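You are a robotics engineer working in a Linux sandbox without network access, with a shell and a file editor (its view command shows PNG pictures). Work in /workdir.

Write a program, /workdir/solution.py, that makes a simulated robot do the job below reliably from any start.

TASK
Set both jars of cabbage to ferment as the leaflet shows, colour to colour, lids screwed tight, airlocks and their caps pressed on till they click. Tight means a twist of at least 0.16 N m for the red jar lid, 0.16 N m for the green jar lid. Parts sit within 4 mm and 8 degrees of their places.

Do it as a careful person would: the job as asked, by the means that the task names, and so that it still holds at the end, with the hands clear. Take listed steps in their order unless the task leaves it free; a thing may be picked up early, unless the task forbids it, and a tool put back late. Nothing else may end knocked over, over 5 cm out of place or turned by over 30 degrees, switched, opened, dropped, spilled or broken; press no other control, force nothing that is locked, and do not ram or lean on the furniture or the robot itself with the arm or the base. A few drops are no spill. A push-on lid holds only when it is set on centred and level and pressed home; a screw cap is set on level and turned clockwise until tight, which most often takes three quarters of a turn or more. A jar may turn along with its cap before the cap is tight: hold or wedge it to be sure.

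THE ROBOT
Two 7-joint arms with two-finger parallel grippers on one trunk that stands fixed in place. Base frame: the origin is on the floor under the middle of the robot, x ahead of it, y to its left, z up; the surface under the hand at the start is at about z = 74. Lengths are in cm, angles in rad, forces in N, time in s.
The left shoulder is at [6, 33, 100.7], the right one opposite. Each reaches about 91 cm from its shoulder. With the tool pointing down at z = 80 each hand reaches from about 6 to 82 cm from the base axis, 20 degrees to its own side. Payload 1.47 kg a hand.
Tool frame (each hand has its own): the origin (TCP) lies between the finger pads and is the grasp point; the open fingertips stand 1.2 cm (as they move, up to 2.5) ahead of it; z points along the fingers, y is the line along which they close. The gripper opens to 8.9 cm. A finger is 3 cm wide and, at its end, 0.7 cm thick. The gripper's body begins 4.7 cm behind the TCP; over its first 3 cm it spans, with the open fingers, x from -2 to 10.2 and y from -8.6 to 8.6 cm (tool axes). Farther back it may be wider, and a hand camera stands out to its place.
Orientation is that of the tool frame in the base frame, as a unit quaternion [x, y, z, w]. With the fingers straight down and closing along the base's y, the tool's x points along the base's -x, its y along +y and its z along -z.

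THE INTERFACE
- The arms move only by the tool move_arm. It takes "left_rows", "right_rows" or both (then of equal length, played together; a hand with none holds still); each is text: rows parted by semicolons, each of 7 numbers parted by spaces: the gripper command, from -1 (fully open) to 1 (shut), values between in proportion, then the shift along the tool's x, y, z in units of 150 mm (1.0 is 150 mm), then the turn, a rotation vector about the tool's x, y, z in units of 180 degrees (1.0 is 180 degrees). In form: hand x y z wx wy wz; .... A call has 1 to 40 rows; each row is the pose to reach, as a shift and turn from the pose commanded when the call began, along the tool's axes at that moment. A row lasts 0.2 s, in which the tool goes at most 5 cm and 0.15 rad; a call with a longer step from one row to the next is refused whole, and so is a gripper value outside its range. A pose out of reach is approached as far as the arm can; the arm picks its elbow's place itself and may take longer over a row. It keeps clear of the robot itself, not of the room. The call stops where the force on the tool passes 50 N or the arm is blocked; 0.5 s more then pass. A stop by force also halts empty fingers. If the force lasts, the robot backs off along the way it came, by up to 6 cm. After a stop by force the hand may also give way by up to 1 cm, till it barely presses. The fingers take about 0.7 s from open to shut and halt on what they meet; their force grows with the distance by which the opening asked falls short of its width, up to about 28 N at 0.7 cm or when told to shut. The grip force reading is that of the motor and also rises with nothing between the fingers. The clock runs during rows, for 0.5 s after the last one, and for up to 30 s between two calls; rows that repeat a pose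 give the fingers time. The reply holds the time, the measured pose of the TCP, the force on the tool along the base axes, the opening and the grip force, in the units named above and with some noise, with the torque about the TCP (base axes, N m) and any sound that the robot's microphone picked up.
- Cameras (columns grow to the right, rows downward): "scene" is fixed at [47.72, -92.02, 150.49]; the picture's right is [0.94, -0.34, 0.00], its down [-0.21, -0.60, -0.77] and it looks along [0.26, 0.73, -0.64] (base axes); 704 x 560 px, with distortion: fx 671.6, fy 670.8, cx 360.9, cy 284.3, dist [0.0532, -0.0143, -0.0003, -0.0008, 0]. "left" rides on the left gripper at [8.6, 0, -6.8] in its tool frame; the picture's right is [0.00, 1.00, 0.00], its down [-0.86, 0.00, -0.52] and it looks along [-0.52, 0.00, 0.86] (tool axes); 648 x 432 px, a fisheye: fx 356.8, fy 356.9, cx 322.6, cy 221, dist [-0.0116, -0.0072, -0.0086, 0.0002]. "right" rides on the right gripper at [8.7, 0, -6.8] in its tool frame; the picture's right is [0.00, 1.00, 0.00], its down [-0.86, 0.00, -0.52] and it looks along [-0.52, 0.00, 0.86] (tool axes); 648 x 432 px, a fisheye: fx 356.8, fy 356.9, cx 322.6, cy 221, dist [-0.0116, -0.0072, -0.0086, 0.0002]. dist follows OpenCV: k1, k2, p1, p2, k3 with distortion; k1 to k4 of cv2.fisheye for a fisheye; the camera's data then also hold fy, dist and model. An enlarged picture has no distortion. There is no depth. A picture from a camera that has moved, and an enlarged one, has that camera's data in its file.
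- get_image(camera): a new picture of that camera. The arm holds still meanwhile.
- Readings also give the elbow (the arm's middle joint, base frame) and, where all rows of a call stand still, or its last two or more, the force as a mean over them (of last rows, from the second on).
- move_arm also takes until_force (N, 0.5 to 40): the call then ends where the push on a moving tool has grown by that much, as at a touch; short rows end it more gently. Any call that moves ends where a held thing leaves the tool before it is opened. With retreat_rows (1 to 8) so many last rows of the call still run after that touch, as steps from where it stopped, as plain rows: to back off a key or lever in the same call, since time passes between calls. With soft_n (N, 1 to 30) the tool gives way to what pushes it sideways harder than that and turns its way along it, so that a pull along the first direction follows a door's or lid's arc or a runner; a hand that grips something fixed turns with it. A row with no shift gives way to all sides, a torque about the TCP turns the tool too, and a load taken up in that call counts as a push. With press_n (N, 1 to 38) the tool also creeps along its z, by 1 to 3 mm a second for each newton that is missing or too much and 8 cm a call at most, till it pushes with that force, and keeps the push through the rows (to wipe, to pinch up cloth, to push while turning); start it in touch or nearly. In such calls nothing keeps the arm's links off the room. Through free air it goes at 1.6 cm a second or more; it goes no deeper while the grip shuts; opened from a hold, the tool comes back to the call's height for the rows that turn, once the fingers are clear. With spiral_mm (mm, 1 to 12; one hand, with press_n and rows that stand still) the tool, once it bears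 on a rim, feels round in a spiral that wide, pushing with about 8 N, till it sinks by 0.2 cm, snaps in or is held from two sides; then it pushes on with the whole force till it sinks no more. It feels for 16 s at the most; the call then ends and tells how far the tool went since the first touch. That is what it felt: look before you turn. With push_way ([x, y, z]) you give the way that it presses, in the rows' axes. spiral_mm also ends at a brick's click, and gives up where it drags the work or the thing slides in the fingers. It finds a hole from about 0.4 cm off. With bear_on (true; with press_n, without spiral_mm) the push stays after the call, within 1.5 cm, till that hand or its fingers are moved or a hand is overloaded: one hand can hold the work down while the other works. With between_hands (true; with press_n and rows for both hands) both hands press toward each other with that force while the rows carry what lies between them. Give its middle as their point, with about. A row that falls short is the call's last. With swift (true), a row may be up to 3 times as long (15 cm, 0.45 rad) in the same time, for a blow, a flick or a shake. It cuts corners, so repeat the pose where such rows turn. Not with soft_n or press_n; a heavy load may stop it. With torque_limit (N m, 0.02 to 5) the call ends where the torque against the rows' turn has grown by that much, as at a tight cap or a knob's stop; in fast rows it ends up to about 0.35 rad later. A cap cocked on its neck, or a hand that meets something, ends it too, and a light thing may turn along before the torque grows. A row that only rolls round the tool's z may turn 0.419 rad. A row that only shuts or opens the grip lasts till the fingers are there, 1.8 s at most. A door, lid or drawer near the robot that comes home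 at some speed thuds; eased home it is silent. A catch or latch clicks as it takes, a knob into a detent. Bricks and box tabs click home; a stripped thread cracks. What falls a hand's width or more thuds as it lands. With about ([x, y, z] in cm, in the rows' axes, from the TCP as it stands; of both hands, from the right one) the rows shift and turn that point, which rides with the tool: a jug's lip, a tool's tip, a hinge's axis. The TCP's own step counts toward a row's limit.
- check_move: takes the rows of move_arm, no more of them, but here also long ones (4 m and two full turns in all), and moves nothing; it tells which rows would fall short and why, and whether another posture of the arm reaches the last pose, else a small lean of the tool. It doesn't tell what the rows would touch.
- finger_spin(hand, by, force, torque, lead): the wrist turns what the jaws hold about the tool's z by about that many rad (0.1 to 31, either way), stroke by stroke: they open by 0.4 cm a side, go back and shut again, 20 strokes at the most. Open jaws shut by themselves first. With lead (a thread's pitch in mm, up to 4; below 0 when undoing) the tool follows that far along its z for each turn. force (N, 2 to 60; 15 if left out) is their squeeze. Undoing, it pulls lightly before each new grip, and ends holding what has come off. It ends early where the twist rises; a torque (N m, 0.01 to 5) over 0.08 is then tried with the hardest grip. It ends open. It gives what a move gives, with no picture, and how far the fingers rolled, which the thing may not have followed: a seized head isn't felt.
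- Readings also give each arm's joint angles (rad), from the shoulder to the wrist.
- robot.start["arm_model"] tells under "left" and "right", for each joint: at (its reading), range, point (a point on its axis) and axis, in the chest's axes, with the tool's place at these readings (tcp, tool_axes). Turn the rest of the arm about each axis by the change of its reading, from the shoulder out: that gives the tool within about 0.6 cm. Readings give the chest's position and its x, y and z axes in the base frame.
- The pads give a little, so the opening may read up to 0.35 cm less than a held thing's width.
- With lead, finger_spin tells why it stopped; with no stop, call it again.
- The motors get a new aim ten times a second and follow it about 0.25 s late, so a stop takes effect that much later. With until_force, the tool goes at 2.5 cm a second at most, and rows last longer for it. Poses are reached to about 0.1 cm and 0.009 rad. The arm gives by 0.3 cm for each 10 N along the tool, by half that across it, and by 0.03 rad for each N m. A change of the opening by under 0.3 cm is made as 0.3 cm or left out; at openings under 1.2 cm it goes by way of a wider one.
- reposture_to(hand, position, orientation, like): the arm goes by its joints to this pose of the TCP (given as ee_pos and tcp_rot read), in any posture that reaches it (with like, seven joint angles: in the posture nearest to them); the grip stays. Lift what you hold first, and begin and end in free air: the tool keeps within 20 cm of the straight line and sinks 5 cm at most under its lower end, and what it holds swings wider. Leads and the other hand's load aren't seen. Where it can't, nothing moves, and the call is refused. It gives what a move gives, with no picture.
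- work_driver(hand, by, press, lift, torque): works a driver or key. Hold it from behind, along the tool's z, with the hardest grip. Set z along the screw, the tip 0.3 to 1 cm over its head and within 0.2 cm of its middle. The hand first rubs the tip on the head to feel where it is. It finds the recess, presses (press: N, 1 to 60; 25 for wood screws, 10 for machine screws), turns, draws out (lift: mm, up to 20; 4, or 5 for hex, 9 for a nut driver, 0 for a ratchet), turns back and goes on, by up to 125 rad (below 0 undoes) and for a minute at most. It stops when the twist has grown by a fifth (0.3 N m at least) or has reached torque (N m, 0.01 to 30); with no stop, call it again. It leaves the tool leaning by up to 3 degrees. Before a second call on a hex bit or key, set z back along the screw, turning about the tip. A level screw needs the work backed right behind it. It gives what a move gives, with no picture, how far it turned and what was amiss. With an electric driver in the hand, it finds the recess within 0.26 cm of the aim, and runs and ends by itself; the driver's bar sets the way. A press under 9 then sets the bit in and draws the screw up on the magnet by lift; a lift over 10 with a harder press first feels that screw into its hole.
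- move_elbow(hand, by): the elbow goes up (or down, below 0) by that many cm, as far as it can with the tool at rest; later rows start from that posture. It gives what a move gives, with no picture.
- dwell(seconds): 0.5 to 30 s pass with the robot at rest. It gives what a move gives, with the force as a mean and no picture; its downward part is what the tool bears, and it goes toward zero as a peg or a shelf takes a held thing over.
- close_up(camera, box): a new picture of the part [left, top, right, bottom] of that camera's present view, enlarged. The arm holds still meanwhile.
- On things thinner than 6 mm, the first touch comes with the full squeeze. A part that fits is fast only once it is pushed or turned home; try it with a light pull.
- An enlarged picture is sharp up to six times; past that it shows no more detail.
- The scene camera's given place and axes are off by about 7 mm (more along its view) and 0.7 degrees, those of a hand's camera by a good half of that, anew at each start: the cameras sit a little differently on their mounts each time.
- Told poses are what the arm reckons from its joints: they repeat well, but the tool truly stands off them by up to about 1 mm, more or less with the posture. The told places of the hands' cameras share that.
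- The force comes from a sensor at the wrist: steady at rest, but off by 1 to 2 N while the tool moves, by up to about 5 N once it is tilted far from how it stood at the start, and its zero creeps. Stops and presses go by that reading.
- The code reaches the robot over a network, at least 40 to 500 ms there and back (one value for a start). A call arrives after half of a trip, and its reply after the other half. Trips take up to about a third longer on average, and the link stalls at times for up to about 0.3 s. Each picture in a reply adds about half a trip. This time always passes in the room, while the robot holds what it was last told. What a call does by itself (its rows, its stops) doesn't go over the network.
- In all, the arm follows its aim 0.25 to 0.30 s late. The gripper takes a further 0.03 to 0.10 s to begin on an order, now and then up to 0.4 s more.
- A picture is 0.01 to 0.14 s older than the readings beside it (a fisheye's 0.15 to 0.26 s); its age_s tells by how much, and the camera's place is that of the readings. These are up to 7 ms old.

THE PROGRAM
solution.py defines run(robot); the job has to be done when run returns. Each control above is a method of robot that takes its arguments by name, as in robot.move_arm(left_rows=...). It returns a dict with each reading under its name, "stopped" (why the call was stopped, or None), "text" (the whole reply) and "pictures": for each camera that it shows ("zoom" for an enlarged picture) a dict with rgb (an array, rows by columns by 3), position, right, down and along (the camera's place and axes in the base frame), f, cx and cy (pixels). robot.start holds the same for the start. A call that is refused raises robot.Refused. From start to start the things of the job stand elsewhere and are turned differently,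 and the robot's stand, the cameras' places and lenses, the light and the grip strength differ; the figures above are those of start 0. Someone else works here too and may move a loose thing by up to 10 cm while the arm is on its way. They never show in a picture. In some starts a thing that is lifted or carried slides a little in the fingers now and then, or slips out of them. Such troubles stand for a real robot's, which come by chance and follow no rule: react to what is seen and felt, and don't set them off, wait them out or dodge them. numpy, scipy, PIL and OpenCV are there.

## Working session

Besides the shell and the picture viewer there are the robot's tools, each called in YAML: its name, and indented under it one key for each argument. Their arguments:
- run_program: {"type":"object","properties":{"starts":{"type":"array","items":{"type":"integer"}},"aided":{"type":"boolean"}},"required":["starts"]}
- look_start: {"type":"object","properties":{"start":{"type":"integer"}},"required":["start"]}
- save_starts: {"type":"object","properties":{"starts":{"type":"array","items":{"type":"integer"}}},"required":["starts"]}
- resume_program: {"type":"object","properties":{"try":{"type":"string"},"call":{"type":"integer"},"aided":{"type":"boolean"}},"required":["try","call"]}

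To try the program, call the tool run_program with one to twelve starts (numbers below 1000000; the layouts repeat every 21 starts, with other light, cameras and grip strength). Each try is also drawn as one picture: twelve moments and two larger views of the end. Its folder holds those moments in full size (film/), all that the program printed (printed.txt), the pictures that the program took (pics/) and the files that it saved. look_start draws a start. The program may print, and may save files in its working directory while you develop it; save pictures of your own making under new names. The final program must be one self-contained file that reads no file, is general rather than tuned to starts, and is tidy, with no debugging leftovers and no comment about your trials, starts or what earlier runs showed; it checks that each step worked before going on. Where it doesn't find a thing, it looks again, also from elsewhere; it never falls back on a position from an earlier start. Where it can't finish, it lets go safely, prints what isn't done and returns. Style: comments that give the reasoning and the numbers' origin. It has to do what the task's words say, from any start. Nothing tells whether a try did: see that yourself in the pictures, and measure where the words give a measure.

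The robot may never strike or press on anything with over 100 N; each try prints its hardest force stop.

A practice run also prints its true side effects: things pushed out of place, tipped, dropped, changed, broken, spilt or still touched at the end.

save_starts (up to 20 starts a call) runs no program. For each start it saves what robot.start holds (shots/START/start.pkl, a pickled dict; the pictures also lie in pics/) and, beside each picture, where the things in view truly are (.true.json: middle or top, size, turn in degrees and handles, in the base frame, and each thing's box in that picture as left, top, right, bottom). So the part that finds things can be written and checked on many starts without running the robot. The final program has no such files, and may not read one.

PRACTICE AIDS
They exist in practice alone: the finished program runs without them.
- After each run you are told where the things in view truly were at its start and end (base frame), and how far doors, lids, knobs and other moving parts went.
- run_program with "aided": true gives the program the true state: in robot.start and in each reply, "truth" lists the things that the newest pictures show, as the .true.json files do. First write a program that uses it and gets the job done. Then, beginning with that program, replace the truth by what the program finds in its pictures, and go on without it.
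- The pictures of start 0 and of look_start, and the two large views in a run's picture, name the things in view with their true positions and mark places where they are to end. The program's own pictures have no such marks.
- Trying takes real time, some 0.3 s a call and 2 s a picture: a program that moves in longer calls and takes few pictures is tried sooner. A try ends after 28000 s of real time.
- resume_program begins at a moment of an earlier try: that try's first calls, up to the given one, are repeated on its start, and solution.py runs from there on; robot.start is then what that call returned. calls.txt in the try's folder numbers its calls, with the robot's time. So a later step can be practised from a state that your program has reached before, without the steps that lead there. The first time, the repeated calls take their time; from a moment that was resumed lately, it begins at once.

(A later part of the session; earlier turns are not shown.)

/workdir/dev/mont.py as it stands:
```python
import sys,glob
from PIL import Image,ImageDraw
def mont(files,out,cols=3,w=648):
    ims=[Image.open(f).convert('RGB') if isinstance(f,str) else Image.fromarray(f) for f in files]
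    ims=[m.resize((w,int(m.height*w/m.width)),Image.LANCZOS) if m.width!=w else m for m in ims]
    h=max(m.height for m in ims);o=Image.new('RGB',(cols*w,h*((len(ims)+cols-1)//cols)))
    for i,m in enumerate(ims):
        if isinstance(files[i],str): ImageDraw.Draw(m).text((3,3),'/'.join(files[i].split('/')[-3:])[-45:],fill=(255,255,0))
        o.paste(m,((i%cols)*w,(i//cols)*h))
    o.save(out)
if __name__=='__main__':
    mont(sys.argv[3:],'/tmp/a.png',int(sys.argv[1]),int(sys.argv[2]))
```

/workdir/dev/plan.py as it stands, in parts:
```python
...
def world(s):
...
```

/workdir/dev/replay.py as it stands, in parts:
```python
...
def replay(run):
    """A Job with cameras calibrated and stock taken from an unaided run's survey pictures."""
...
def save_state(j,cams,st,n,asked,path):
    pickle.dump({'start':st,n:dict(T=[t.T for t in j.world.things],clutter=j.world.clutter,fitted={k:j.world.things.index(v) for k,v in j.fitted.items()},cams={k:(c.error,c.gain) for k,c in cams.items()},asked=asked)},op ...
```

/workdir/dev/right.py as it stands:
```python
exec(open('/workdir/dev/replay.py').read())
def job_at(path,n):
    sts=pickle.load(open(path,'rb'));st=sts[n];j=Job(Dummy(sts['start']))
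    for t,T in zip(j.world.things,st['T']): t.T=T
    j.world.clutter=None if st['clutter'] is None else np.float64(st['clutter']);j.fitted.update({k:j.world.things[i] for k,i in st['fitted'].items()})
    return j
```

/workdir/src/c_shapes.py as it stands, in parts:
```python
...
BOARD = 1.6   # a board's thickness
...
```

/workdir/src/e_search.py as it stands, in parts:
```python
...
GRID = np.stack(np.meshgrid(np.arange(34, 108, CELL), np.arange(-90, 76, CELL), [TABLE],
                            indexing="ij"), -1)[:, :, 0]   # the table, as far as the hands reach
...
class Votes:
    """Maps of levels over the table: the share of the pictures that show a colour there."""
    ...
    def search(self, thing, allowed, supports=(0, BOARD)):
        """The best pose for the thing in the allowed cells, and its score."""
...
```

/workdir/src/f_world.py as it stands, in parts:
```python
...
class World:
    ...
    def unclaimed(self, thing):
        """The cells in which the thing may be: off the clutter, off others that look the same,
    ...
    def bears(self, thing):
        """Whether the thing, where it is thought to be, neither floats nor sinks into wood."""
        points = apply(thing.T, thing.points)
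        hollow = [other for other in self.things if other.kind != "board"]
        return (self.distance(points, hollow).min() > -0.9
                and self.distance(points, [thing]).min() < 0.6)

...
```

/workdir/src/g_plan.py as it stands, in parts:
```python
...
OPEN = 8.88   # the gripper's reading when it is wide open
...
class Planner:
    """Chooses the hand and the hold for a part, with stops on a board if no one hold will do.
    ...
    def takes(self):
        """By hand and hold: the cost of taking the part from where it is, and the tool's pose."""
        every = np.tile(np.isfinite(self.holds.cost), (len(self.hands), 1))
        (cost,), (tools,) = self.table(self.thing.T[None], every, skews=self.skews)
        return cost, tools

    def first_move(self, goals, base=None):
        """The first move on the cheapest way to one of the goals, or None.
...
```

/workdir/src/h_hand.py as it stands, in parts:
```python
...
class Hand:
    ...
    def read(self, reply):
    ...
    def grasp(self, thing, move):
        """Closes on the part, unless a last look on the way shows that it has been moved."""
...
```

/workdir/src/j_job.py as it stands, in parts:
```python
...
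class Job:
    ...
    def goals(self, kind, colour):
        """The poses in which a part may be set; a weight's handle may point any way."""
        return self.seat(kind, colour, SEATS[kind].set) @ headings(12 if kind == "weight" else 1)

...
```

```bash
cd /workdir && ls runs/042_start1011 runs/042_start1011/film && ls runs/042_start1011/pics | wc -l && head -80 runs/042_start1011/calls.txt | cut -c1-100 | tr '\n' ';' && echo && cat dev/replay.py dev/lib.py dev/probe.py
```

```text
runs/042_start1011:
calls.txt
film
film.png
pics
printed.txt
solution.py

runs/042_start1011/film:
00_0s.png
01_26s.png
02_45s.png
03_73s.png
04_133s.png
05_170s.png
06_204s.png
07_257s.png
08_323s.png
09_405s.png
10_502s.png
11_615s.png
190
1 3.8 s reposture_to;2 7.5 s reposture_to;3 8.1 s get_image;4 10.4 s reposture_to;5 11.0 s get_image;6 20.1 s move_arm;7 21.9 s move_arm;8 22.5 s get_image;9 25.0 s reposture_to;10 25.6 s get_image;11 30.4 s reposture_to;12 30.9 s get_image;13 34.5 s reposture_to;14 35.1 s get_image;15 38.6 s reposture_to;16 39.2 s get_image;17 42.8 s reposture_to;18 45.0 s reposture_to;19 45.5 s get_image;20 54.6 s move_arm;21 56.2 s move_arm;22 56.8 s get_image;23 59.3 s reposture_to;24 59.9 s get_image;25 64.7 s reposture_to;26 65.2 s get_image;27 68.8 s reposture_to;28 69.4 s get_image;29 72.9 s reposture_to;30 73.5 s get_image;31 77.1 s reposture_to;32 110.4 s reposture_to;33 111.0 s get_image;34 113.5 s reposture_to;35 114.1 s get_image;36 116.9 s move_arm;37 119.5 s reposture_to;38 120.1 s get_image;39 123.1 s move_arm;40 124.6 s move_arm;41 126.0 s move_arm;42 127.8 s reposture_to;43 132.6 s reposture_to;44 134.0 s reposture_to;45 134.6 s close_up;46 135.3 s close_up;47 137.4 s move_arm;48 139.8 s move_arm;49 141.1 s move_arm;50 142.7 s move_arm;51 145.9 s reposture_to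;52 148.6 s reposture_to;53 149.2 s get_image;54 151.3 s reposture_to;55 151.9 s get_image;56 155.5 s move_arm;57 157.4 s reposture_to;58 158.0 s get_image;59 160.8 s reposture_to;60 161.4 s get_image;61 164.5 s reposture_to;62 165.1 s get_image;63 170.0 s reposture_to;64 170.5 s get_image;65 173.3 s reposture_to;66 173.8 s get_image;67 177.5 s reposture_to;68 178.1 s get_image;69 180.6 s reposture_to;70 181.2 s get_image;71 184.6 s reposture_to;72 185.2 s get_image;73 187.8 s reposture_to;74 188.4 s get_image;75 192.5 s reposture_to;76 193.0 s get_image;77 195.7 s reposture_to;78 196.3 s get_image;79 200.7 s reposture_to;80 201.2 s get_image;
exec(open('/workdir/dev/lib.py').read())
import json
class Dummy:
    Refused=Exception
    def __init__(s,st): s.start=st
def replay(run):
    """A Job with cameras calibrated and stock taken from an unaided run's survey pictures."""
    st=pickle.load(open(f"shots/{run.split('start')[1]}/start.pkl",'rb'));j=Job(Dummy(st))
    cams={c.name:c for c in(j.lookout.scene,*(h.camera for h in j.hands))}
    files=[f for f in sorted(glob.glob(f'runs/{run}/pics/*.json'),key=lambda f:int(f.split('/')[-1].split('_')[0])) if '/000_' not in f]
    def view(n,cam=None,width=8.88):
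        f=glob.glob(f'runs/{run}/pics/{n:03d}_*.json')[0];d=json.load(open(f));c=cam or f.split('_')[-1][:-5];d['rgb']=cv2.imread(f[:-4]+'png')[...,::-1].copy();car=None
        v=View(d,c)
        if c!='scene' and not cam:
            v=View(d,c,v.T@inverse(cams[c].lens.mount));cover(v,[apply(v.carrier,b) for b in finger_blocks(width)])
        if not cam or c=='scene': v.correct(cams[c].error)
        v.gain=cams[c].gain;return v
    V=[view(int(f.split('/')[-1].split('_')[0])) for f in files[:13]];E=calibrate(V)
    for n,c in cams.items():
        c.error,c.gain=E[n],white_balance([v for v in V if v.camera==n])
        for v in V:
            if v.camera==n: v.correct(c.error).gain=c.gain
    j.lookout.survey=lambda:V;j.lookout.take_stock()
    return j,view,cams,st
def save_state(j,cams,st,n,asked,path):
    pickle.dump({'start':st,n:dict(T=[t.T for t in j.world.things],clutter=j.world.clutter,fitted={k:j.world.things.index(v) for k,v in j.fitted.items()},cams={k:(c.error,c.gain) for k,c in cams.items()},asked=asked)},open(path,'wb'))
import glob,pickle,sys,os
os.chdir('/workdir');sys.path.insert(0,'dev')
for _f in sorted(glob.glob('src/*.py')): exec(compile(open(_f).read(),_f,'exec'))
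from mont import mont
np.set_printoptions(precision=3,suppress=True,linewidth=170)
def load(s,cal=True):
    d=pickle.load(open(f'data/{s}.pkl','rb'));V=[]
    for w in d['views']:
        v=View(w['pic'],w['cam'],w['tool']);v.tag=w['tag'];v.thing=w.get('thing');V.append(v)
    if cal:
        f=f'data/{s}.cal'
        if not os.path.exists(f): pickle.dump(calibrate([v for v in V if not v.thing]),open(f,'wb'))
        E=pickle.load(open(f,'rb'))
        for v in V:
            v.correct(E[v.camera])
            if v.camera!='scene': cover(v,[apply(v.carrier,b) for b in finger_blocks(8.88)])
        for c in E:
            g=white_balance([v for v in V if v.camera==c and not v.thing])
            for v in V:
                if v.camera==c: v.gain=g
    return V,d['truth']
def rectify(v,T,xr,yr,res=.02,grid=1.):
    X=np.stack(np.meshgrid(np.arange(*xr,res),np.arange(*yr,res)[::-1]),-1)
    P=np.concatenate([X,np.zeros(X.shape[:2]+(1,))],-1);u=np.float32(v.project(apply(T,P.reshape(-1,3))).reshape(X.shape))
    m=cv2.remap(v.rgb,u[...,0],u[...,1],cv2.INTER_CUBIC)
    for x in np.arange(np.ceil(xr[0]),xr[1],grid):
        for y in np.arange(np.ceil(yr[0]),yr[1],grid):
            cv2.drawMarker(m,(int(round((x-xr[0])/res)),int(round(m.shape[0]-1-(y-yr[0])/res))),(0,0,255) if x or y else (0,255,255),cv2.MARKER_CROSS,5)
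    return m

NAMES={'jar stand':('stand',None),'red cabbage jar':('jar','red'),'white cabbage jar':('jar','green'),'glass weight':('weight',None),'airlock float':('float',None),'red jar lid':('lid','red'),'green jar lid':('lid','green'),'red airlock':('airlock','red'),'green airlock':('airlock','green'),'red airlock cap':('cap','red'),'green airlock cap':('cap','green'),'fermenting set right board':('board',None),'fermenting set left board':('board',None),'fermenting set leaflet':('leaflet',None)}
def true_thing(t):
    th=Thing(*NAMES[t['name']]);th.T=pose(at=t['centre'])@turn(2,np.radians(t['yaw']))@turn(0,np.pi/2 if t['tilt']>60 else 0)@pose(at=-th.middle);return th
def draw(v,things,size=300,T=None,edges=False,rad=None):
    things=things if isinstance(things,list) else [things];th=things[0];T0=th.T if T is None else T
    if size:
        c=apply(T0,[th.middle])[0];u=v.project(c);r=(rad or th.radius*1.15)*v.f[0]/np.linalg.norm(c-v.T[:3,3]);k=size/2/r
        im=cv2.warpAffine(v.rgb,np.array([[k,0,size/2-k*u[0]],[0,k,size/2-k*u[1]]]),(size,size));f=lambda p:(v.project(p)-u)*k+size/2
    else: im=v.rgb.copy();f=v.project
    for th in things:
        p,n,g,cl=find_edges(th,th.T if T is None else T,v,.3)
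        for a in f(p): cv2.circle(im,tuple(np.int32(a*8)),8,(0,0,255),-1,cv2.LINE_AA,3)
        if edges:
            for a,w in zip(f(p+n*g[:,None]),cl): cv2.circle(im,tuple(np.int32(a*8)),8,(0,255,255) if w>.5 else (0,0,0),-1,cv2.LINE_AA,3)
    return im
def label(im,t): cv2.putText(im,t,(2,12),0,.42,(255,255,255),1,cv2.LINE_AA);return im
def fits(pattern,who=None,kind=None):
    for f in sorted(glob.glob(f'runs/{pattern}/fits.pkl')):
        h=open(f,'rb')
        while True:
            try: d=pickle.load(h)
            except Exception: break
            if who and d['who']!=who or kind and d['kind']!=kind: continue
            V=[]
            for w in d['views']:
                v=View.__new__(View);v.__dict__=dict(w,rgb=cv2.imdecode(w['rgb'],1),hidden=cv2.imdecode(w['hidden'],0));V.append(v)
            d['views']=V;d['run']=f.split('/')[1];th=d['thing']=Thing(d['kind'],d['colour'],d['T'])
            ts=[t for t in d['truth'] if NAMES[t['name']]==(th.kind,th.colour)];d['true']=min(ts,key=lambda t:np.linalg.norm(th.centre-t['centre'])) if ts else None
            yield d
def survey_of(run):
    import json
    sts=pickle.load(open(f'runs/{run}/states.pkl','rb'));st=sts['start'];cams=[v for k,v in sts.items() if k!='start'][0]['cams'];V=[]
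    for f in [f for f in sorted(glob.glob(f'runs/{run}/pics/*.json'),key=lambda f:int(f.split('/')[-1].split('_')[0])) if '/000_' not in f][:13]:
        j=json.load(open(f));c=f.split('_')[-1][:-5];j['rgb']=cv2.imread(f[:-4]+'png')[...,::-1].copy();car=None
        if c!='scene':
            T0=pose(Rotation.from_quat(st[c+'_tcp_rot']).as_matrix(),st[c+'_ee_pos']);car=View(j,c).T@inverse(View(st['pictures'][c],c,T0).mount)
        v=View(j,c,car).correct(cams[c][0]);v.gain=cams[c][1];V.append(v)
        if c!='scene': cover(v,[apply(v.carrier,b) for b in finger_blocks(8.88)])
    return V,st.get('truth')


# ---------------- development probe (not part of the final program)
import pickle,traceback,os,sys
_L=open('log.txt','w');_S=dict(clock=0,n=0,truth={},ims=[],job=None)
def _g(v,n=2): return ' '.join(f'{x:.{n}f}' for x in np.ravel(v))
def _log(*a): print(f"{_S['clock']:.0f} c{_S['n']}",*a,file=_L,flush=True)
_NAMES={'jar stand':('stand',None),'red cabbage jar':('jar','red'),'white cabbage jar':('jar','green'),'glass weight':('weight',None),'airlock float':('float',None),'red jar lid':('lid','red'),'green jar lid':('lid','green'),'red airlock':('airlock','red'),'green airlock':('airlock','green'),'red airlock cap':('cap','red'),'green airlock cap':('cap','green')}
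def _err(th,T=None):
    T=th.T if T is None else T
    if T is None: return 'none'
    c=apply(T,[th.middle])[0];ts=[t for t in _S['truth'] if _NAMES.get(t['name'])==(th.kind,th.colour)];tilt=np.degrees(angle_between(T[:3,2],UP))
    if not ts: return f'at {_g(c,1)} t{tilt:.0f}'
    t=min(ts,key=lambda t:np.linalg.norm(c-t['centre']));return f"at {_g(c,1)} t{tilt:.0f} err {_g(c-t['centre'])} t{t['tilt']}"
class _Robot:
    def __init__(s,r): s.r=r;s.start=r.start;s.Refused=r.Refused
    def __getstate__(s): return {}
    def __getattr__(s,k):
        if k.startswith('__') or k=='r': raise AttributeError(k)
        def f(**kw):
            try: r=getattr(s.r,k)(**kw);_S['n']+=1
            except s.Refused as e: _log('REFUSED',k,{a:_g(b) for a,b in kw.items() if a in('like','position')});raise
            if r.get('truth'): _S['truth']=r['truth']
            if 'clock' in r:
                _S['clock']=r['clock'];h=kw.get('hand') or ('left' if 'left_rows' in kw else 'right')
                ex={a[:2]:b for a,b in kw.items() if a in('until_force','torque_limit','press_n','by')}
                ex.update({a[:30]:(str(b).split(':',1)[-1][:48].replace(' the force on the tool changed by as much as was','FORCE') if a=='stopped' else b) for a,b in r.items() if b is not None and not a.startswith(('left_','right_','chest','stopped in','stopped (')) and 'joints allow' not in a and a not in('pictures','truth','text','clock')})
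                if k=='reposture_to' and np.abs(np.subtract(kw['like'],r[h+'_joint angles'])).max()>.15: ex['dq']=_g(np.subtract(kw['like'],r[h+'_joint angles']))
                _log('  .',h[0],k[:4],_g(r[h+'_ee_pos']),'F',_g(r[h+'_contact_force'],1),'M',_g(r[h+'_wrist_torque']),'w',r[h+'_width'],*[f'{a}={b}' for a,b in ex.items()])
            return r
        return f
def _draw(v,th,T,text,size=240):
    c=apply(T,[th.middle])[0];u=v.project(c);r=min((th.radius*1.2+.5)*v.f[0]/np.linalg.norm(c-v.T[:3,3]),v.size.max()*.6);k=size/2/r
    if r>v.size.max()*.5: u=v.size/2
    im=cv2.warpAffine(np.uint8(v.rgb*(1-.35*v.hidden[...,None])),np.array([[k,0,size/2-k*u[0]],[0,k,size/2-k*u[1]]]),(size,size));f=lambda p:(v.project(p)-u)*k+size/2
    p,n,g,cl=find_edges(th,T,v,.2)
    for a,w,d in zip(f(p),cl,g): cv2.circle(im,tuple(np.int32(a*8)),8,(0,255,255) if w>.4 and abs(d)<.1 else (0,0,255),-1,cv2.LINE_AA,3)
    cv2.putText(im,f"{_S['clock']:.0f} {text}",(2,12),0,.42,(255,255,255),1,cv2.LINE_AA)
    cv2.imwrite(f"o{len(_S['ims']):03d}_{text.split()[0]}_{th.kind}.jpg",im[...,::-1]);_S['ims'].append(0)
_fit,_settle=fit,settle
_D=open('fits.pkl','wb')
def _dump(who,th,T,views,args):
    if not _S['truth']: return
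    vs=[dict(v.__dict__,rgb=cv2.imencode('.jpg',v.rgb,[1,96,cv2.IMWRITE_JPEG_SAMPLING_FACTOR,cv2.IMWRITE_JPEG_SAMPLING_FACTOR_444])[1],hidden=cv2.imencode('.png',v.hidden)[1]) for v in views]
    pickle.dump(dict(who=who,kind=th.kind,colour=th.colour,T=T,views=vs,args=args,n=_S['n'],truth=[t for t in _S['truth'] if t['name'] in _NAMES]),_D);_D.flush()
def fit(th,T,views,*a,**k):
    r=_fit(th,T,views,*a,**k);f=sys._getframe(1)
    while f.f_code.co_name.startswith('<'): f=f.f_back
    who=f.f_code.co_name
    if who not in('settle','search','worth'):
        if who=='sight_base':
            _S['sg']=_S.get('sg',[])+[r]
            if len(_S['sg'])<7: return r
            last,T=r,th.T;r=max(_S.pop('sg'),key=lambda f:f[1].mean()-.03*np.linalg.norm(f[0]-T))
        if who=='measure_hold':
            if len(views)==2:
                if a[0][0]==.3: _S['mh']=(T,views);_dump(who,th,T,views,a)
                return r
            r=(T,r[1]);T,views=_S['mh']
        _log(who,th,f'{r[1].mean():.2f} n{len(r[1])} d',_g(r[0][:3,3]-T[:3,3]),f'r{np.degrees(np.linalg.norm(offset(T,r[0])[3:])):.1f}',_err(th,r[0]))
        for v in views: _draw(v,th,r[0],f'{who} {r[1].mean():.2f}')
        if who not in('grasp','measure_hold'): _dump(who,th,T,views,a)
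    return last if who=='sight_base' else r
def settle(th,T,views):
    r=_settle(th,T,views);who=sys._getframe(1).f_code.co_name
    if who not in('search','<listcomp>','<genexpr>'):
        _log(who,th,f'{r[1]:.2f} d',_g(apply(r[0],[th.middle])-apply(T,[th.middle]),1),_err(th,r[0]))
        for v in views: _draw(v,th,r[0],f'{who} {r[1]:.2f}')
        _dump(who,th,T,views,())
    return r
def _wrap(cls,name,after=None,before=None):
    f=getattr(cls,name)
    def g(*a,**k):
        if before: before(*a,**k)
        r=f(*a,**k)
        if after: after(r,*a,**k)
        return r
    setattr(cls,name,g)
_wrap(Job,'plan',lambda m,j,th,*a,**k:_log('PLAN',th,m and f"{m.hand.name} tilt {np.degrees(np.arccos(-m.grasp[2,2]*.99999)):.0f} hold {np.degrees(np.arccos(-m.hold[2,2]))*(-1 if m.hold[2,0]<-.01 else 1):.0f} w{m.width} open {m.opening:.1f} final {m.final} cost {m.cost:.1f}"))
def _checkpoint(j,kind,colour):
    _log('==== STEP',kind,colour);pickle.dump(j,open(f"state_{_S['n']}.pkl",'wb')) if 0 else None
    st=dict(T=[t.T for t in j.world.things],clutter=None if j.world.clutter is None else np.float16(j.world.clutter),fitted={k:j.world.things.index(v) for k,v in j.fitted.items()},cams={c.name:(c.error,c.gain) for c in(j.lookout.scene,*(h.camera for h in j.hands))},asked=[h.asked for h in j.hands])
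    _S.setdefault('states',{'start':_S['start']})[_S['n']]=st;pickle.dump(_S['states'],open('states.pkl','wb'))
_install=Job.attempt
def _inst(j,kind,colour):
    if STOP and (kind,colour)==STOP: raise SystemExit
    _checkpoint(j,kind,colour);return _install(j,kind,colour)
Job.attempt=_inst
_wrap(Job,'set_aside',before=lambda j,th,*a:_log('==== ASIDE',th))
_wrap(Job,'look_over',before=lambda j,c:_log('==== LOOKOVER',c))
_wrap(Job,'sits',lambda r,j,th,*a:r or _log('NOT SITTING',th))
def _stock(r,lo):
    for t in lo.world.things:
        e=_err(t)
        if e=='none' or 'err' in e and (np.abs([float(x) for x in e.split('err')[1].split()[:3]]).max()>.45 or abs(float(e.split()[4][1:])-float(e.split()[-1][1:]))>12): _log('STOCK',t,e)
_wrap(Lookout,'take_stock',_stock)
def _sb(s,*a):
    _log('SETBACK',*a);_S['sb']=_S.get('sb',0)+1+2*('nowhere' in a[0])
    if _S['sb']>MAXSET: _log('GAVE UP');raise SystemExit
_wrap(Setback,'__init__',before=_sb)
@contextmanager
def reporting():
    try: yield
    except Setback as e: print(f"Setback: {e}.")
    except Exception: _log('Error',traceback.format_exc());print(traceback.format_exc()[-200:]);raise SystemExit
_run=run
def run(robot):
    R=_Robot(robot);t0=time.process_time()
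    if 'pictures' not in robot.start or not robot.start['pictures'] or robot.start.get('clock',1)>0:
        sts=pickle.load(open(RESUME[0],'rb'));st=sts[RESUME[1]];R.start=sts['start'];_S['n']=RESUME[1]
        def stock(lo):
            j=_S['job'];r=R.dwell(seconds=.5);lo.calibrated=True
            for t,T in zip(j.world.things,st['T']): t.T=T
            j.world.clutter=None if st['clutter'] is None else np.float64(st['clutter']);j.fitted.update({k:j.world.things[i] for k,i in st['fitted'].items()})
            for c in(lo.scene,*(h.camera for h in j.hands)): c.error,c.gain=st['cams'][c.name]
            for h,a in zip(j.hands,st['asked']): h.read(r);h.asked=a
        Lookout.take_stock=stock;Job.hemmed_in=lambda j,t:False
    _S['start']={k:v for k,v in R.start.items()}
    _wrap(Job,'__init__',lambda r,j,*a:_S.update(job=j))
    try: _run(R)
    except SystemExit: pass
    except Exception: _log(traceback.format_exc());print(traceback.format_exc()[-600:])
    _log('END cpu',round(time.process_time()-t0))
```

View /workdir/runs/042_start1011/film.png

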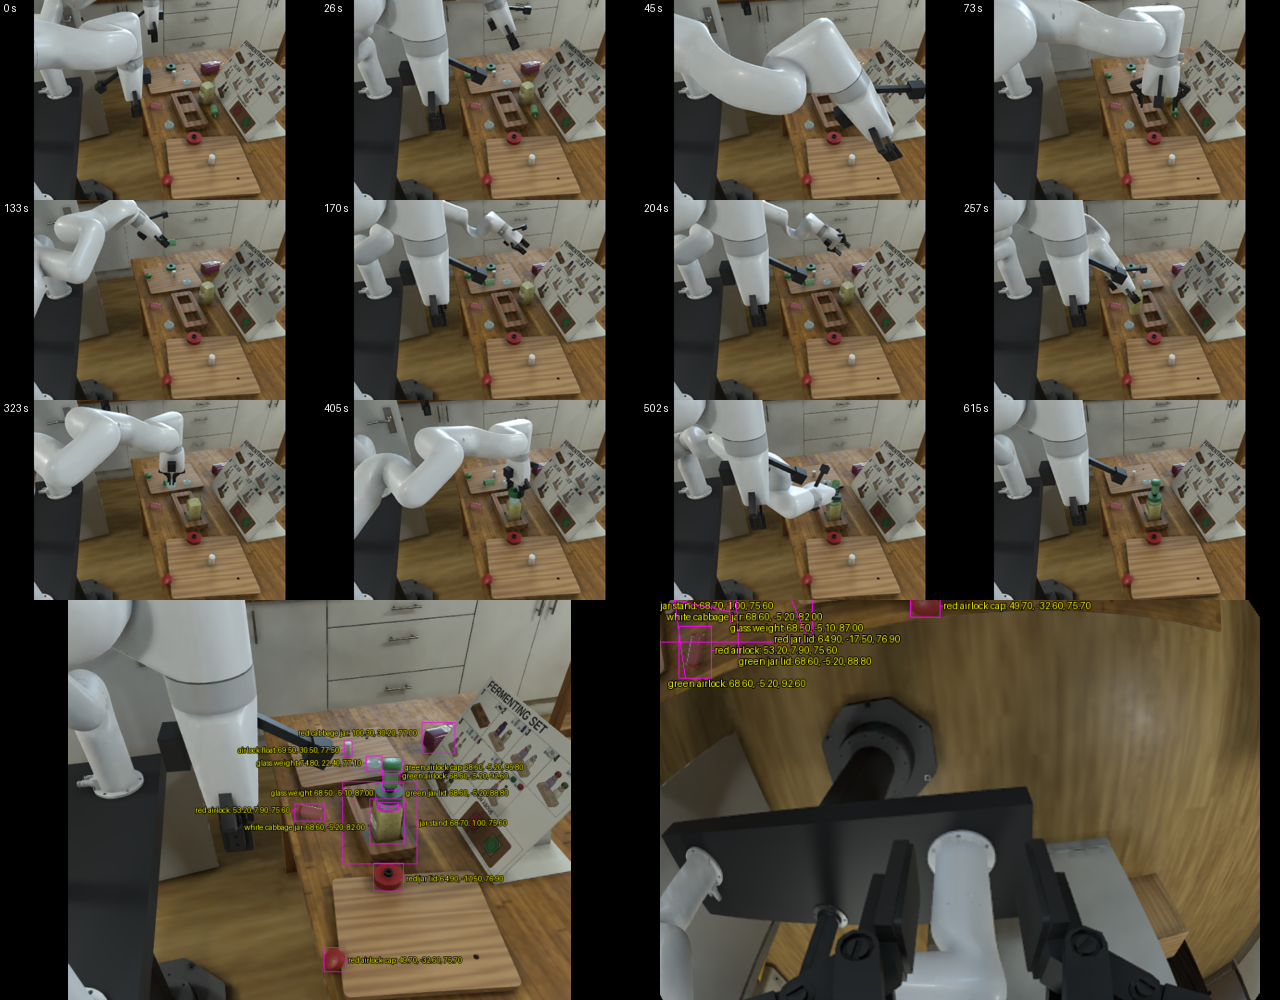

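View /workdir/runs/042_start1019/film.png

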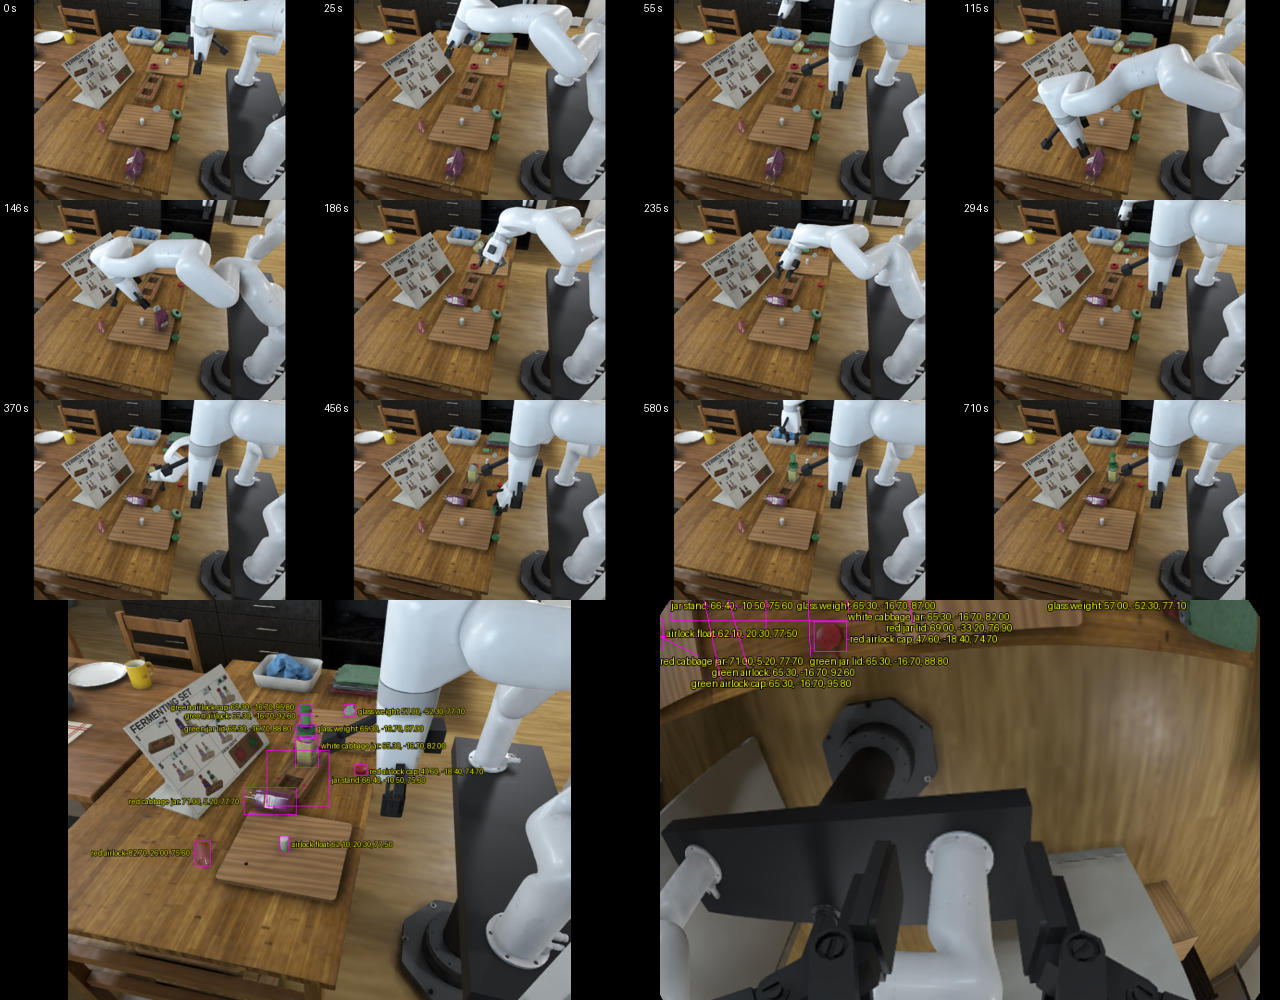

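save_starts:
  starts: [1011,1019,1022]

```text
shots/1011: start.pkl, pics/000_scene.true.json, pics/000_right.true.json, pics/000_left.true.json
shots/1019: start.pkl, pics/000_scene.true.json, pics/000_right.true.json, pics/000_left.true.json
shots/1022: start.pkl, pics/000_scene.true.json, pics/000_right.true.json, pics/000_left.true.json
```

```bash
cd /workdir && sed -n 30,110p runs/042_start1019/calls.txt | tr '\n' ';' | sed 's/reposture_to/rp/g;s/get_image/im/g;s/move_arm/mv/g' && echo && ls runs/042_start1019/pics | grep png | sort -n | sed -n 14,60p | tr '\n' ' '; echo; ls runs/042_start1011/pics | grep png | sort -n | sed -n 14,45p | tr '\n' ' '; cat dev/right2.py dev/ed.py dev/smoke.py dev/mont.py
```

```text
30 73.2 s im;31 76.9 s rp;32 108.8 s rp;33 109.4 s im;34 111.4 s rp;35 112.0 s im;36 115.4 s mv;37 117.2 s rp;38 117.8 s im;39 122.1 s mv;40 123.8 s mv;41 125.3 s mv;42 127.3 s rp;43 130.4 s rp;44 131.8 s rp;45 132.4 s close_up;46 133.1 s close_up;47 135.3 s mv;48 137.4 s mv;49 138.7 s mv;50 140.5 s mv;51 142.7 s rp;52 143.3 s im;53 145.7 s rp;54 146.3 s im;55 147.9 s mv;56 150.7 s rp;57 151.3 s im;58 155.9 s mv;59 157.8 s mv;60 159.2 s mv;61 161.8 s rp;62 164.1 s dwell;63 165.8 s mv;64 167.6 s mv;65 169.7 s rp;66 171.9 s rp;67 172.6 s im;68 174.8 s rp;69 175.4 s im;70 178.1 s rp;71 180.3 s rp;72 180.9 s im;73 183.1 s rp;74 185.6 s rp;75 186.2 s im;76 190.3 s rp;77 190.9 s im;78 194.0 s rp;79 194.6 s im;80 197.5 s rp;81 198.2 s im;82 201.7 s rp;83 202.3 s im;84 206.1 s rp;85 206.8 s im;86 210.6 s rp;87 211.2 s im;88 215.4 s rp;89 219.1 s rp;90 219.7 s im;91 223.5 s mv;92 225.3 s mv;93 227.7 s mv;94 229.3 s mv;95 232.2 s rp;96 234.7 s rp;97 235.4 s im;98 237.1 s rp;99 237.7 s im;100 240.9 s rp;101 243.9 s rp;102 244.5 s im;103 248.3 s mv;104 250.3 s mv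;105 251.5 s mv;106 253.2 s mv;107 256.2 s rp;108 259.3 s rp;109 259.9 s im;110 262.4 s rp;
034_right.png 036_right.png 039_right.png 043_left.png 045_left.png 049_left.png 058_zoom.png 059_zoom.png 066_left.png 069_left.png 072_left.png 084_right.png 087_right.png 090_left.png 094_left.png 096_left.png 098_left.png 101_left.png 103_left.png 105_left.png 108_left.png 111_right.png 119_left.png 122_left.png 125_right.png 133_left.png 136_left.png 138_left.png 140_left.png 142_left.png 145_left.png 148_right.png 150_right.png 155_right.png 162_zoom.png 163_zoom.png 169_right.png 171_right.png 174_right.png 182_right.png 184_right.png 185_zoom.png 186_zoom.png 195_zoom.png 199_left.png 201_left.png 206_right.png 
034_right.png 037_right.png 040_right.png 044_right.png 046_right.png 050_right.png 059_zoom.png 060_zoom.png 069_left.png 071_left.png 075_left.png 077_left.png 079_left.png 082_left.png 084_left.png 086_left.png 089_left.png 091_left.png 093_left.png 096_left.png 098_left.png 100_left.png 103_left.png 105_left.png 107_left.png 110_left.png 112_left.png 114_left.png 117_left.png 119_left.png 121_left.png 124_left.png exec(open('/workdir/dev/right.py').read())
import re
cases=[c.split(':') for c in sys.argv[1:]]
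for kind,state in cases:
    rng=np.random.default_rng(1);ok=[];bad=[];t0=time.time()
    for run in sorted(glob.glob('runs/033_*'))[:8]:
        for colour in('red','green'):
            n=int(re.findall(rf'c(\d+) ==== STEP {kind} {colour}',open(run+'/log.txt').read())[0]);j=job_at(run+'/states.pkl',n)
            goals=j.goals(kind,colour)
            th=min([t for t in j.loose() if t.kind==kind and t.colour in(None,colour)],key=lambda t:np.linalg.norm(t.centre-goals[0,:3,3]));c0=th.centre;k=0
            while k<2:
                p=c0+(goals[0,:3,3]-c0)*rng.uniform(0,1)+rng.normal(0,5,3)
                T=turn(2,rng.uniform(0,6.3))@{'inv':OVER,'lie':turn(0,np.pi/2),'up':np.eye(4),'wall':OVER,'prop':turn(0,np.radians(132))}[state]@inverse(th.pivot)
                if state=='wall':
                    b=[j.stand,j.stand,*[t for t in j.world.things if t.kind=='board']][rng.integers(4)];h=b.points.max(0);q=rng.integers(4);r=th.pieces[0].radius+.03
                    W=b.T@turn(2,q*np.pi/2)@pose(at=(h[q%2]+r,rng.uniform(-.8,.8)*h[1-q%2],0));p=W[:3,3];T=pose(W[:3,:3])@turn(0,np.pi/2*rng.choice([-1,1]))@inverse(th.pivot)
                T[:2,3]+=p[:2];T[2,3]+=TABLE-apply(T,th.points)[:,2].min()
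                if any(b.kind=='board' and b.distance([[*p[:2],75]])[0]<-.5 for b in j.world.things): T[2,3]+=BOARD
                if p[0]<44 or j.world.distance(apply(T,th.points)+UP*.1,[th]).min()<0: continue
                th.T=T;k+=1;m=j.plan(th,goals,j.base(kind,colour));ok.append(m.cost if m else np.inf)
                if not m: bad.append((run[-3:],colour,th.centre[:2].round(0).tolist(),apply(inverse(j.stand.T),[th.centre])[0,:2].round(0).tolist()))
    print(kind,state,'ok',np.isfinite(ok).sum(),'of',len(ok),'median cost',np.median(ok).round(1),f'{time.time()-t0:.0f}s',*bad[:8],flush=True)
def sub(p,*pairs):
    import glob
    p=glob.glob('/workdir/src/'+p+'_*.py')[0] if len(p)==1 else p
    s=open(p).read()
    for a,b in zip(pairs[::2],pairs[1::2]):
        assert s.count(a)==1,(p,a,s.count(a));s=s.replace(a,b)
    open(p,'w').write(s)
def between(p,a,b,new):
    import glob
    p=glob.glob('/workdir/src/'+p+'_*.py')[0] if len(p)==1 else p
    s=open(p).read();i=s.index(a);j=s.index(b,i) if b else len(s)
    open(p,'w').write(s[:i]+new+s[j:])
exec(open('dev/lib.py').read())
for k in ORDER: Holds(k,0)
w=World();w.things=[Thing(k,c,pose(at=(60,0,74))) for k,c in NAMES.values()]
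for t in w.things: w.unclaimed(t)
print('ok',[t.main_colour for t in w.things])
import sys,glob
from PIL import Image,ImageDraw
def mont(files,out,cols=3,w=648):
    ims=[Image.open(f).convert('RGB') if isinstance(f,str) else Image.fromarray(f) for f in files]
    ims=[m.resize((w,int(m.height*w/m.width)),Image.LANCZOS) if m.width!=w else m for m in ims]
    h=max(m.height for m in ims);o=Image.new('RGB',(cols*w,h*((len(ims)+cols-1)//cols)))
    for i,m in enumerate(ims):
        if isinstance(files[i],str): ImageDraw.Draw(m).text((3,3),'/'.join(files[i].split('/')[-3:])[-45:],fill=(255,255,0))
        o.paste(m,((i%cols)*w,(i//cols)*h))
    o.save(out)
if __name__=='__main__':
    mont(sys.argv[3:],'/tmp/a.png',int(sys.argv[1]),int(sys.argv[2]))
```

```bash
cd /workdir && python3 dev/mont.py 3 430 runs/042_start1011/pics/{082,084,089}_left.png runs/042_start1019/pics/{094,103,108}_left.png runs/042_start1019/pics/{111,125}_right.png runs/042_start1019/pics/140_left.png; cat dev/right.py
```

```text
exec(open('/workdir/dev/replay.py').read())
def job_at(path,n):
    sts=pickle.load(open(path,'rb'));st=sts[n];j=Job(Dummy(sts['start']))
    for t,T in zip(j.world.things,st['T']): t.T=T
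    j.world.clutter=None if st['clutter'] is None else np.float64(st['clutter']);j.fitted.update({k:j.world.things[i] for k,i in st['fitted'].items()})
    return j
```

View /tmp/a.png

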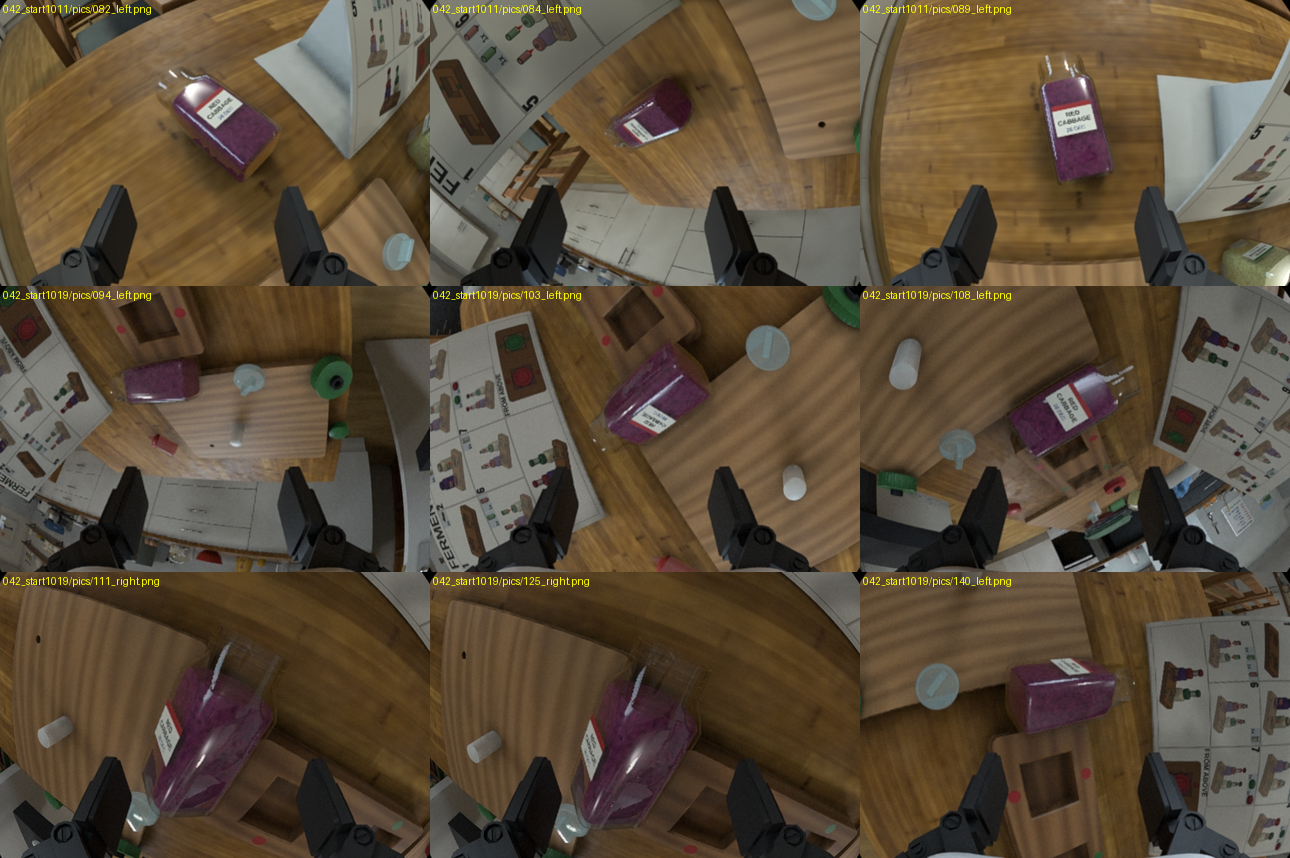

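```bash
cd /workdir && cat > dev/c42.py <<'E'
exec(open('/workdir/dev/replay.py').read())
out={}
for run,pairs in(('042_start1011',[(82,84),(89,91)]),('042_start1019',[(94,96),(98,101),(103,105),(119,122),(133,136),(138,140)])):
    j,view,cams,st=replay(run);th=j.world.things[4]
    for a,b in pairs:
        V=[view(a),view(b)];T,s=Votes(V).search(th,j.world.unclaimed(th)&(np.linalg.norm(GRID[...,:2]-((100,30) if '1011' in run else (71,5)),axis=-1)<9),(0,BOARD));th.T=T
        print(run,a,b,round(s,2),th.centre,'z',T[:3,2],'x',T[:3,0],'bears',j.world.bears(th))
        for skew in(0,.3,.6):
            P=Planner(j.world,j.hands,th,skew);c,t=P.takes();m=P.first_move(j.goals('jar','red'),j.stand)
            print('  skew',skew,'takes',np.isfinite(c).sum(1),c.min().round(1),m and (m.hand.name,m.width,m.opening,m.final,round(m.cost,1),m.grasp[:3,1].round(2),m.grasp[:3,2].round(2)))
    save_state(j,cams,st,0,[OPEN,OPEN],f'data/{run}.pkl')
E
time python3 dev/c42.py
```

```text
042_start1011 82 84 0.61 [100.201  30.091  76.996] z [0.983 0.186 0.   ] x [-0.186  0.983  0.   ] bears True
  skew 0 takes [0 0] inf None
  skew 0.3 takes [0 0] inf None
  skew 0.6 takes [0 0] inf None
042_start1011 89 91 0.69 [100.22   30.121  76.996] z [ 0.981  0.192 -0.   ] x [-0.192  0.981  0.   ] bears True
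  skew 0 takes [0 0] inf None
  skew 0.3 takes [0 0] inf None
  skew 0.6 takes [0 0] inf None
042_start1019 94 96 0.56 [71.014  5.358 77.637] z [ 0.995  0.009 -0.095] x [ 0.082 -0.582  0.809] bears True
  skew 0 takes [13 17] 6.6 ('left', np.float64(7.0), np.float64(8.6), False, np.float64(19.6), array([ 0.02, -0.99,  0.16]), array([ 0.17, -0.16, -0.97]))
  skew 0.3 takes [6 6] 12.0 ('right', np.float64(7.0), np.float64(8.88), False, np.float64(30.5), array([ 0.31, -0.93,  0.2 ]), array([ 0.17, -0.16, -0.97]))
  skew 0.6 takes [6 4] 11.6 ('right', np.float64(7.0), np.float64(8.88), False, np.float64(30.1), array([ 0.58, -0.79,  0.23]), array([ 0.17, -0.16, -0.97]))
042_start1019 98 101 0.71 [71.011  5.37  77.811] z [ 0.997 -0.052 -0.056] x [ 0.013 -0.603  0.798] bears True
  skew 0 takes [0 0] inf None
  skew 0.3 takes [5 5] 12.2 ('right', np.float64(7.0), np.float64(8.88), False, np.float64(30.7), array([ 0.25, -0.95,  0.19]), array([ 0.2 , -0.15, -0.97]))
  skew 0.6 takes [1 1] 23.7 ('right', np.float64(7.0), np.float64(8.88), False, np.float64(53.9), array([-0.6 , -0.79,  0.15]), array([ 0.52, -0.52, -0.68]))
042_start1019 103 105 0.61 [71.211  5.57  77.45 ] z [ 0.999 -0.009 -0.033] x [ 0.02  -0.633  0.774] bears True
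  skew 0 takes [0 0] inf None
  skew 0.3 takes [0 0] inf None
  skew 0.6 takes [0 1] 1.4 ('right', np.float64(6.0), np.float64(8.88), False, np.float64(6.2), array([ 0.38, -0.9 , -0.23]), array([ 0.06,  0.27, -0.96]))
042_start1019 119 122 0.53 [71.383  5.591 77.136] z [ 0.998 -0.06   0.   ] x [-0.038 -0.629  0.777] bears True
  skew 0 takes [0 0] inf None
  skew 0.3 takes [0 0] inf None
  skew 0.6 takes [0 2] 1.1 ('right', np.float64(6.0), np.float64(8.88), True, np.float64(3.9), array([ 0.34, -0.91, -0.21]), array([ 0.1 ,  0.26, -0.96]))
042_start1019 133 136 0.67 [71.068  5.2   77.769] z [ 0.997 -0.054 -0.047] x [ 0.008 -0.566  0.825] bears True
  skew 0 takes [0 0] inf None
  skew 0.3 takes [0 0] inf None
  skew 0.6 takes [0 0] inf None
042_start1019 138 140 0.66 [71.212  5.281 77.565] z [ 1.    -0.017 -0.025] x [ 0.011 -0.577  0.817] bears True
  skew 0 takes [0 0] inf None
  skew 0.3 takes [0 0] inf None
  skew 0.6 takes [0 0] inf None
real	2m6.666s
user	2m15.354s
sys	0m0.283s
```

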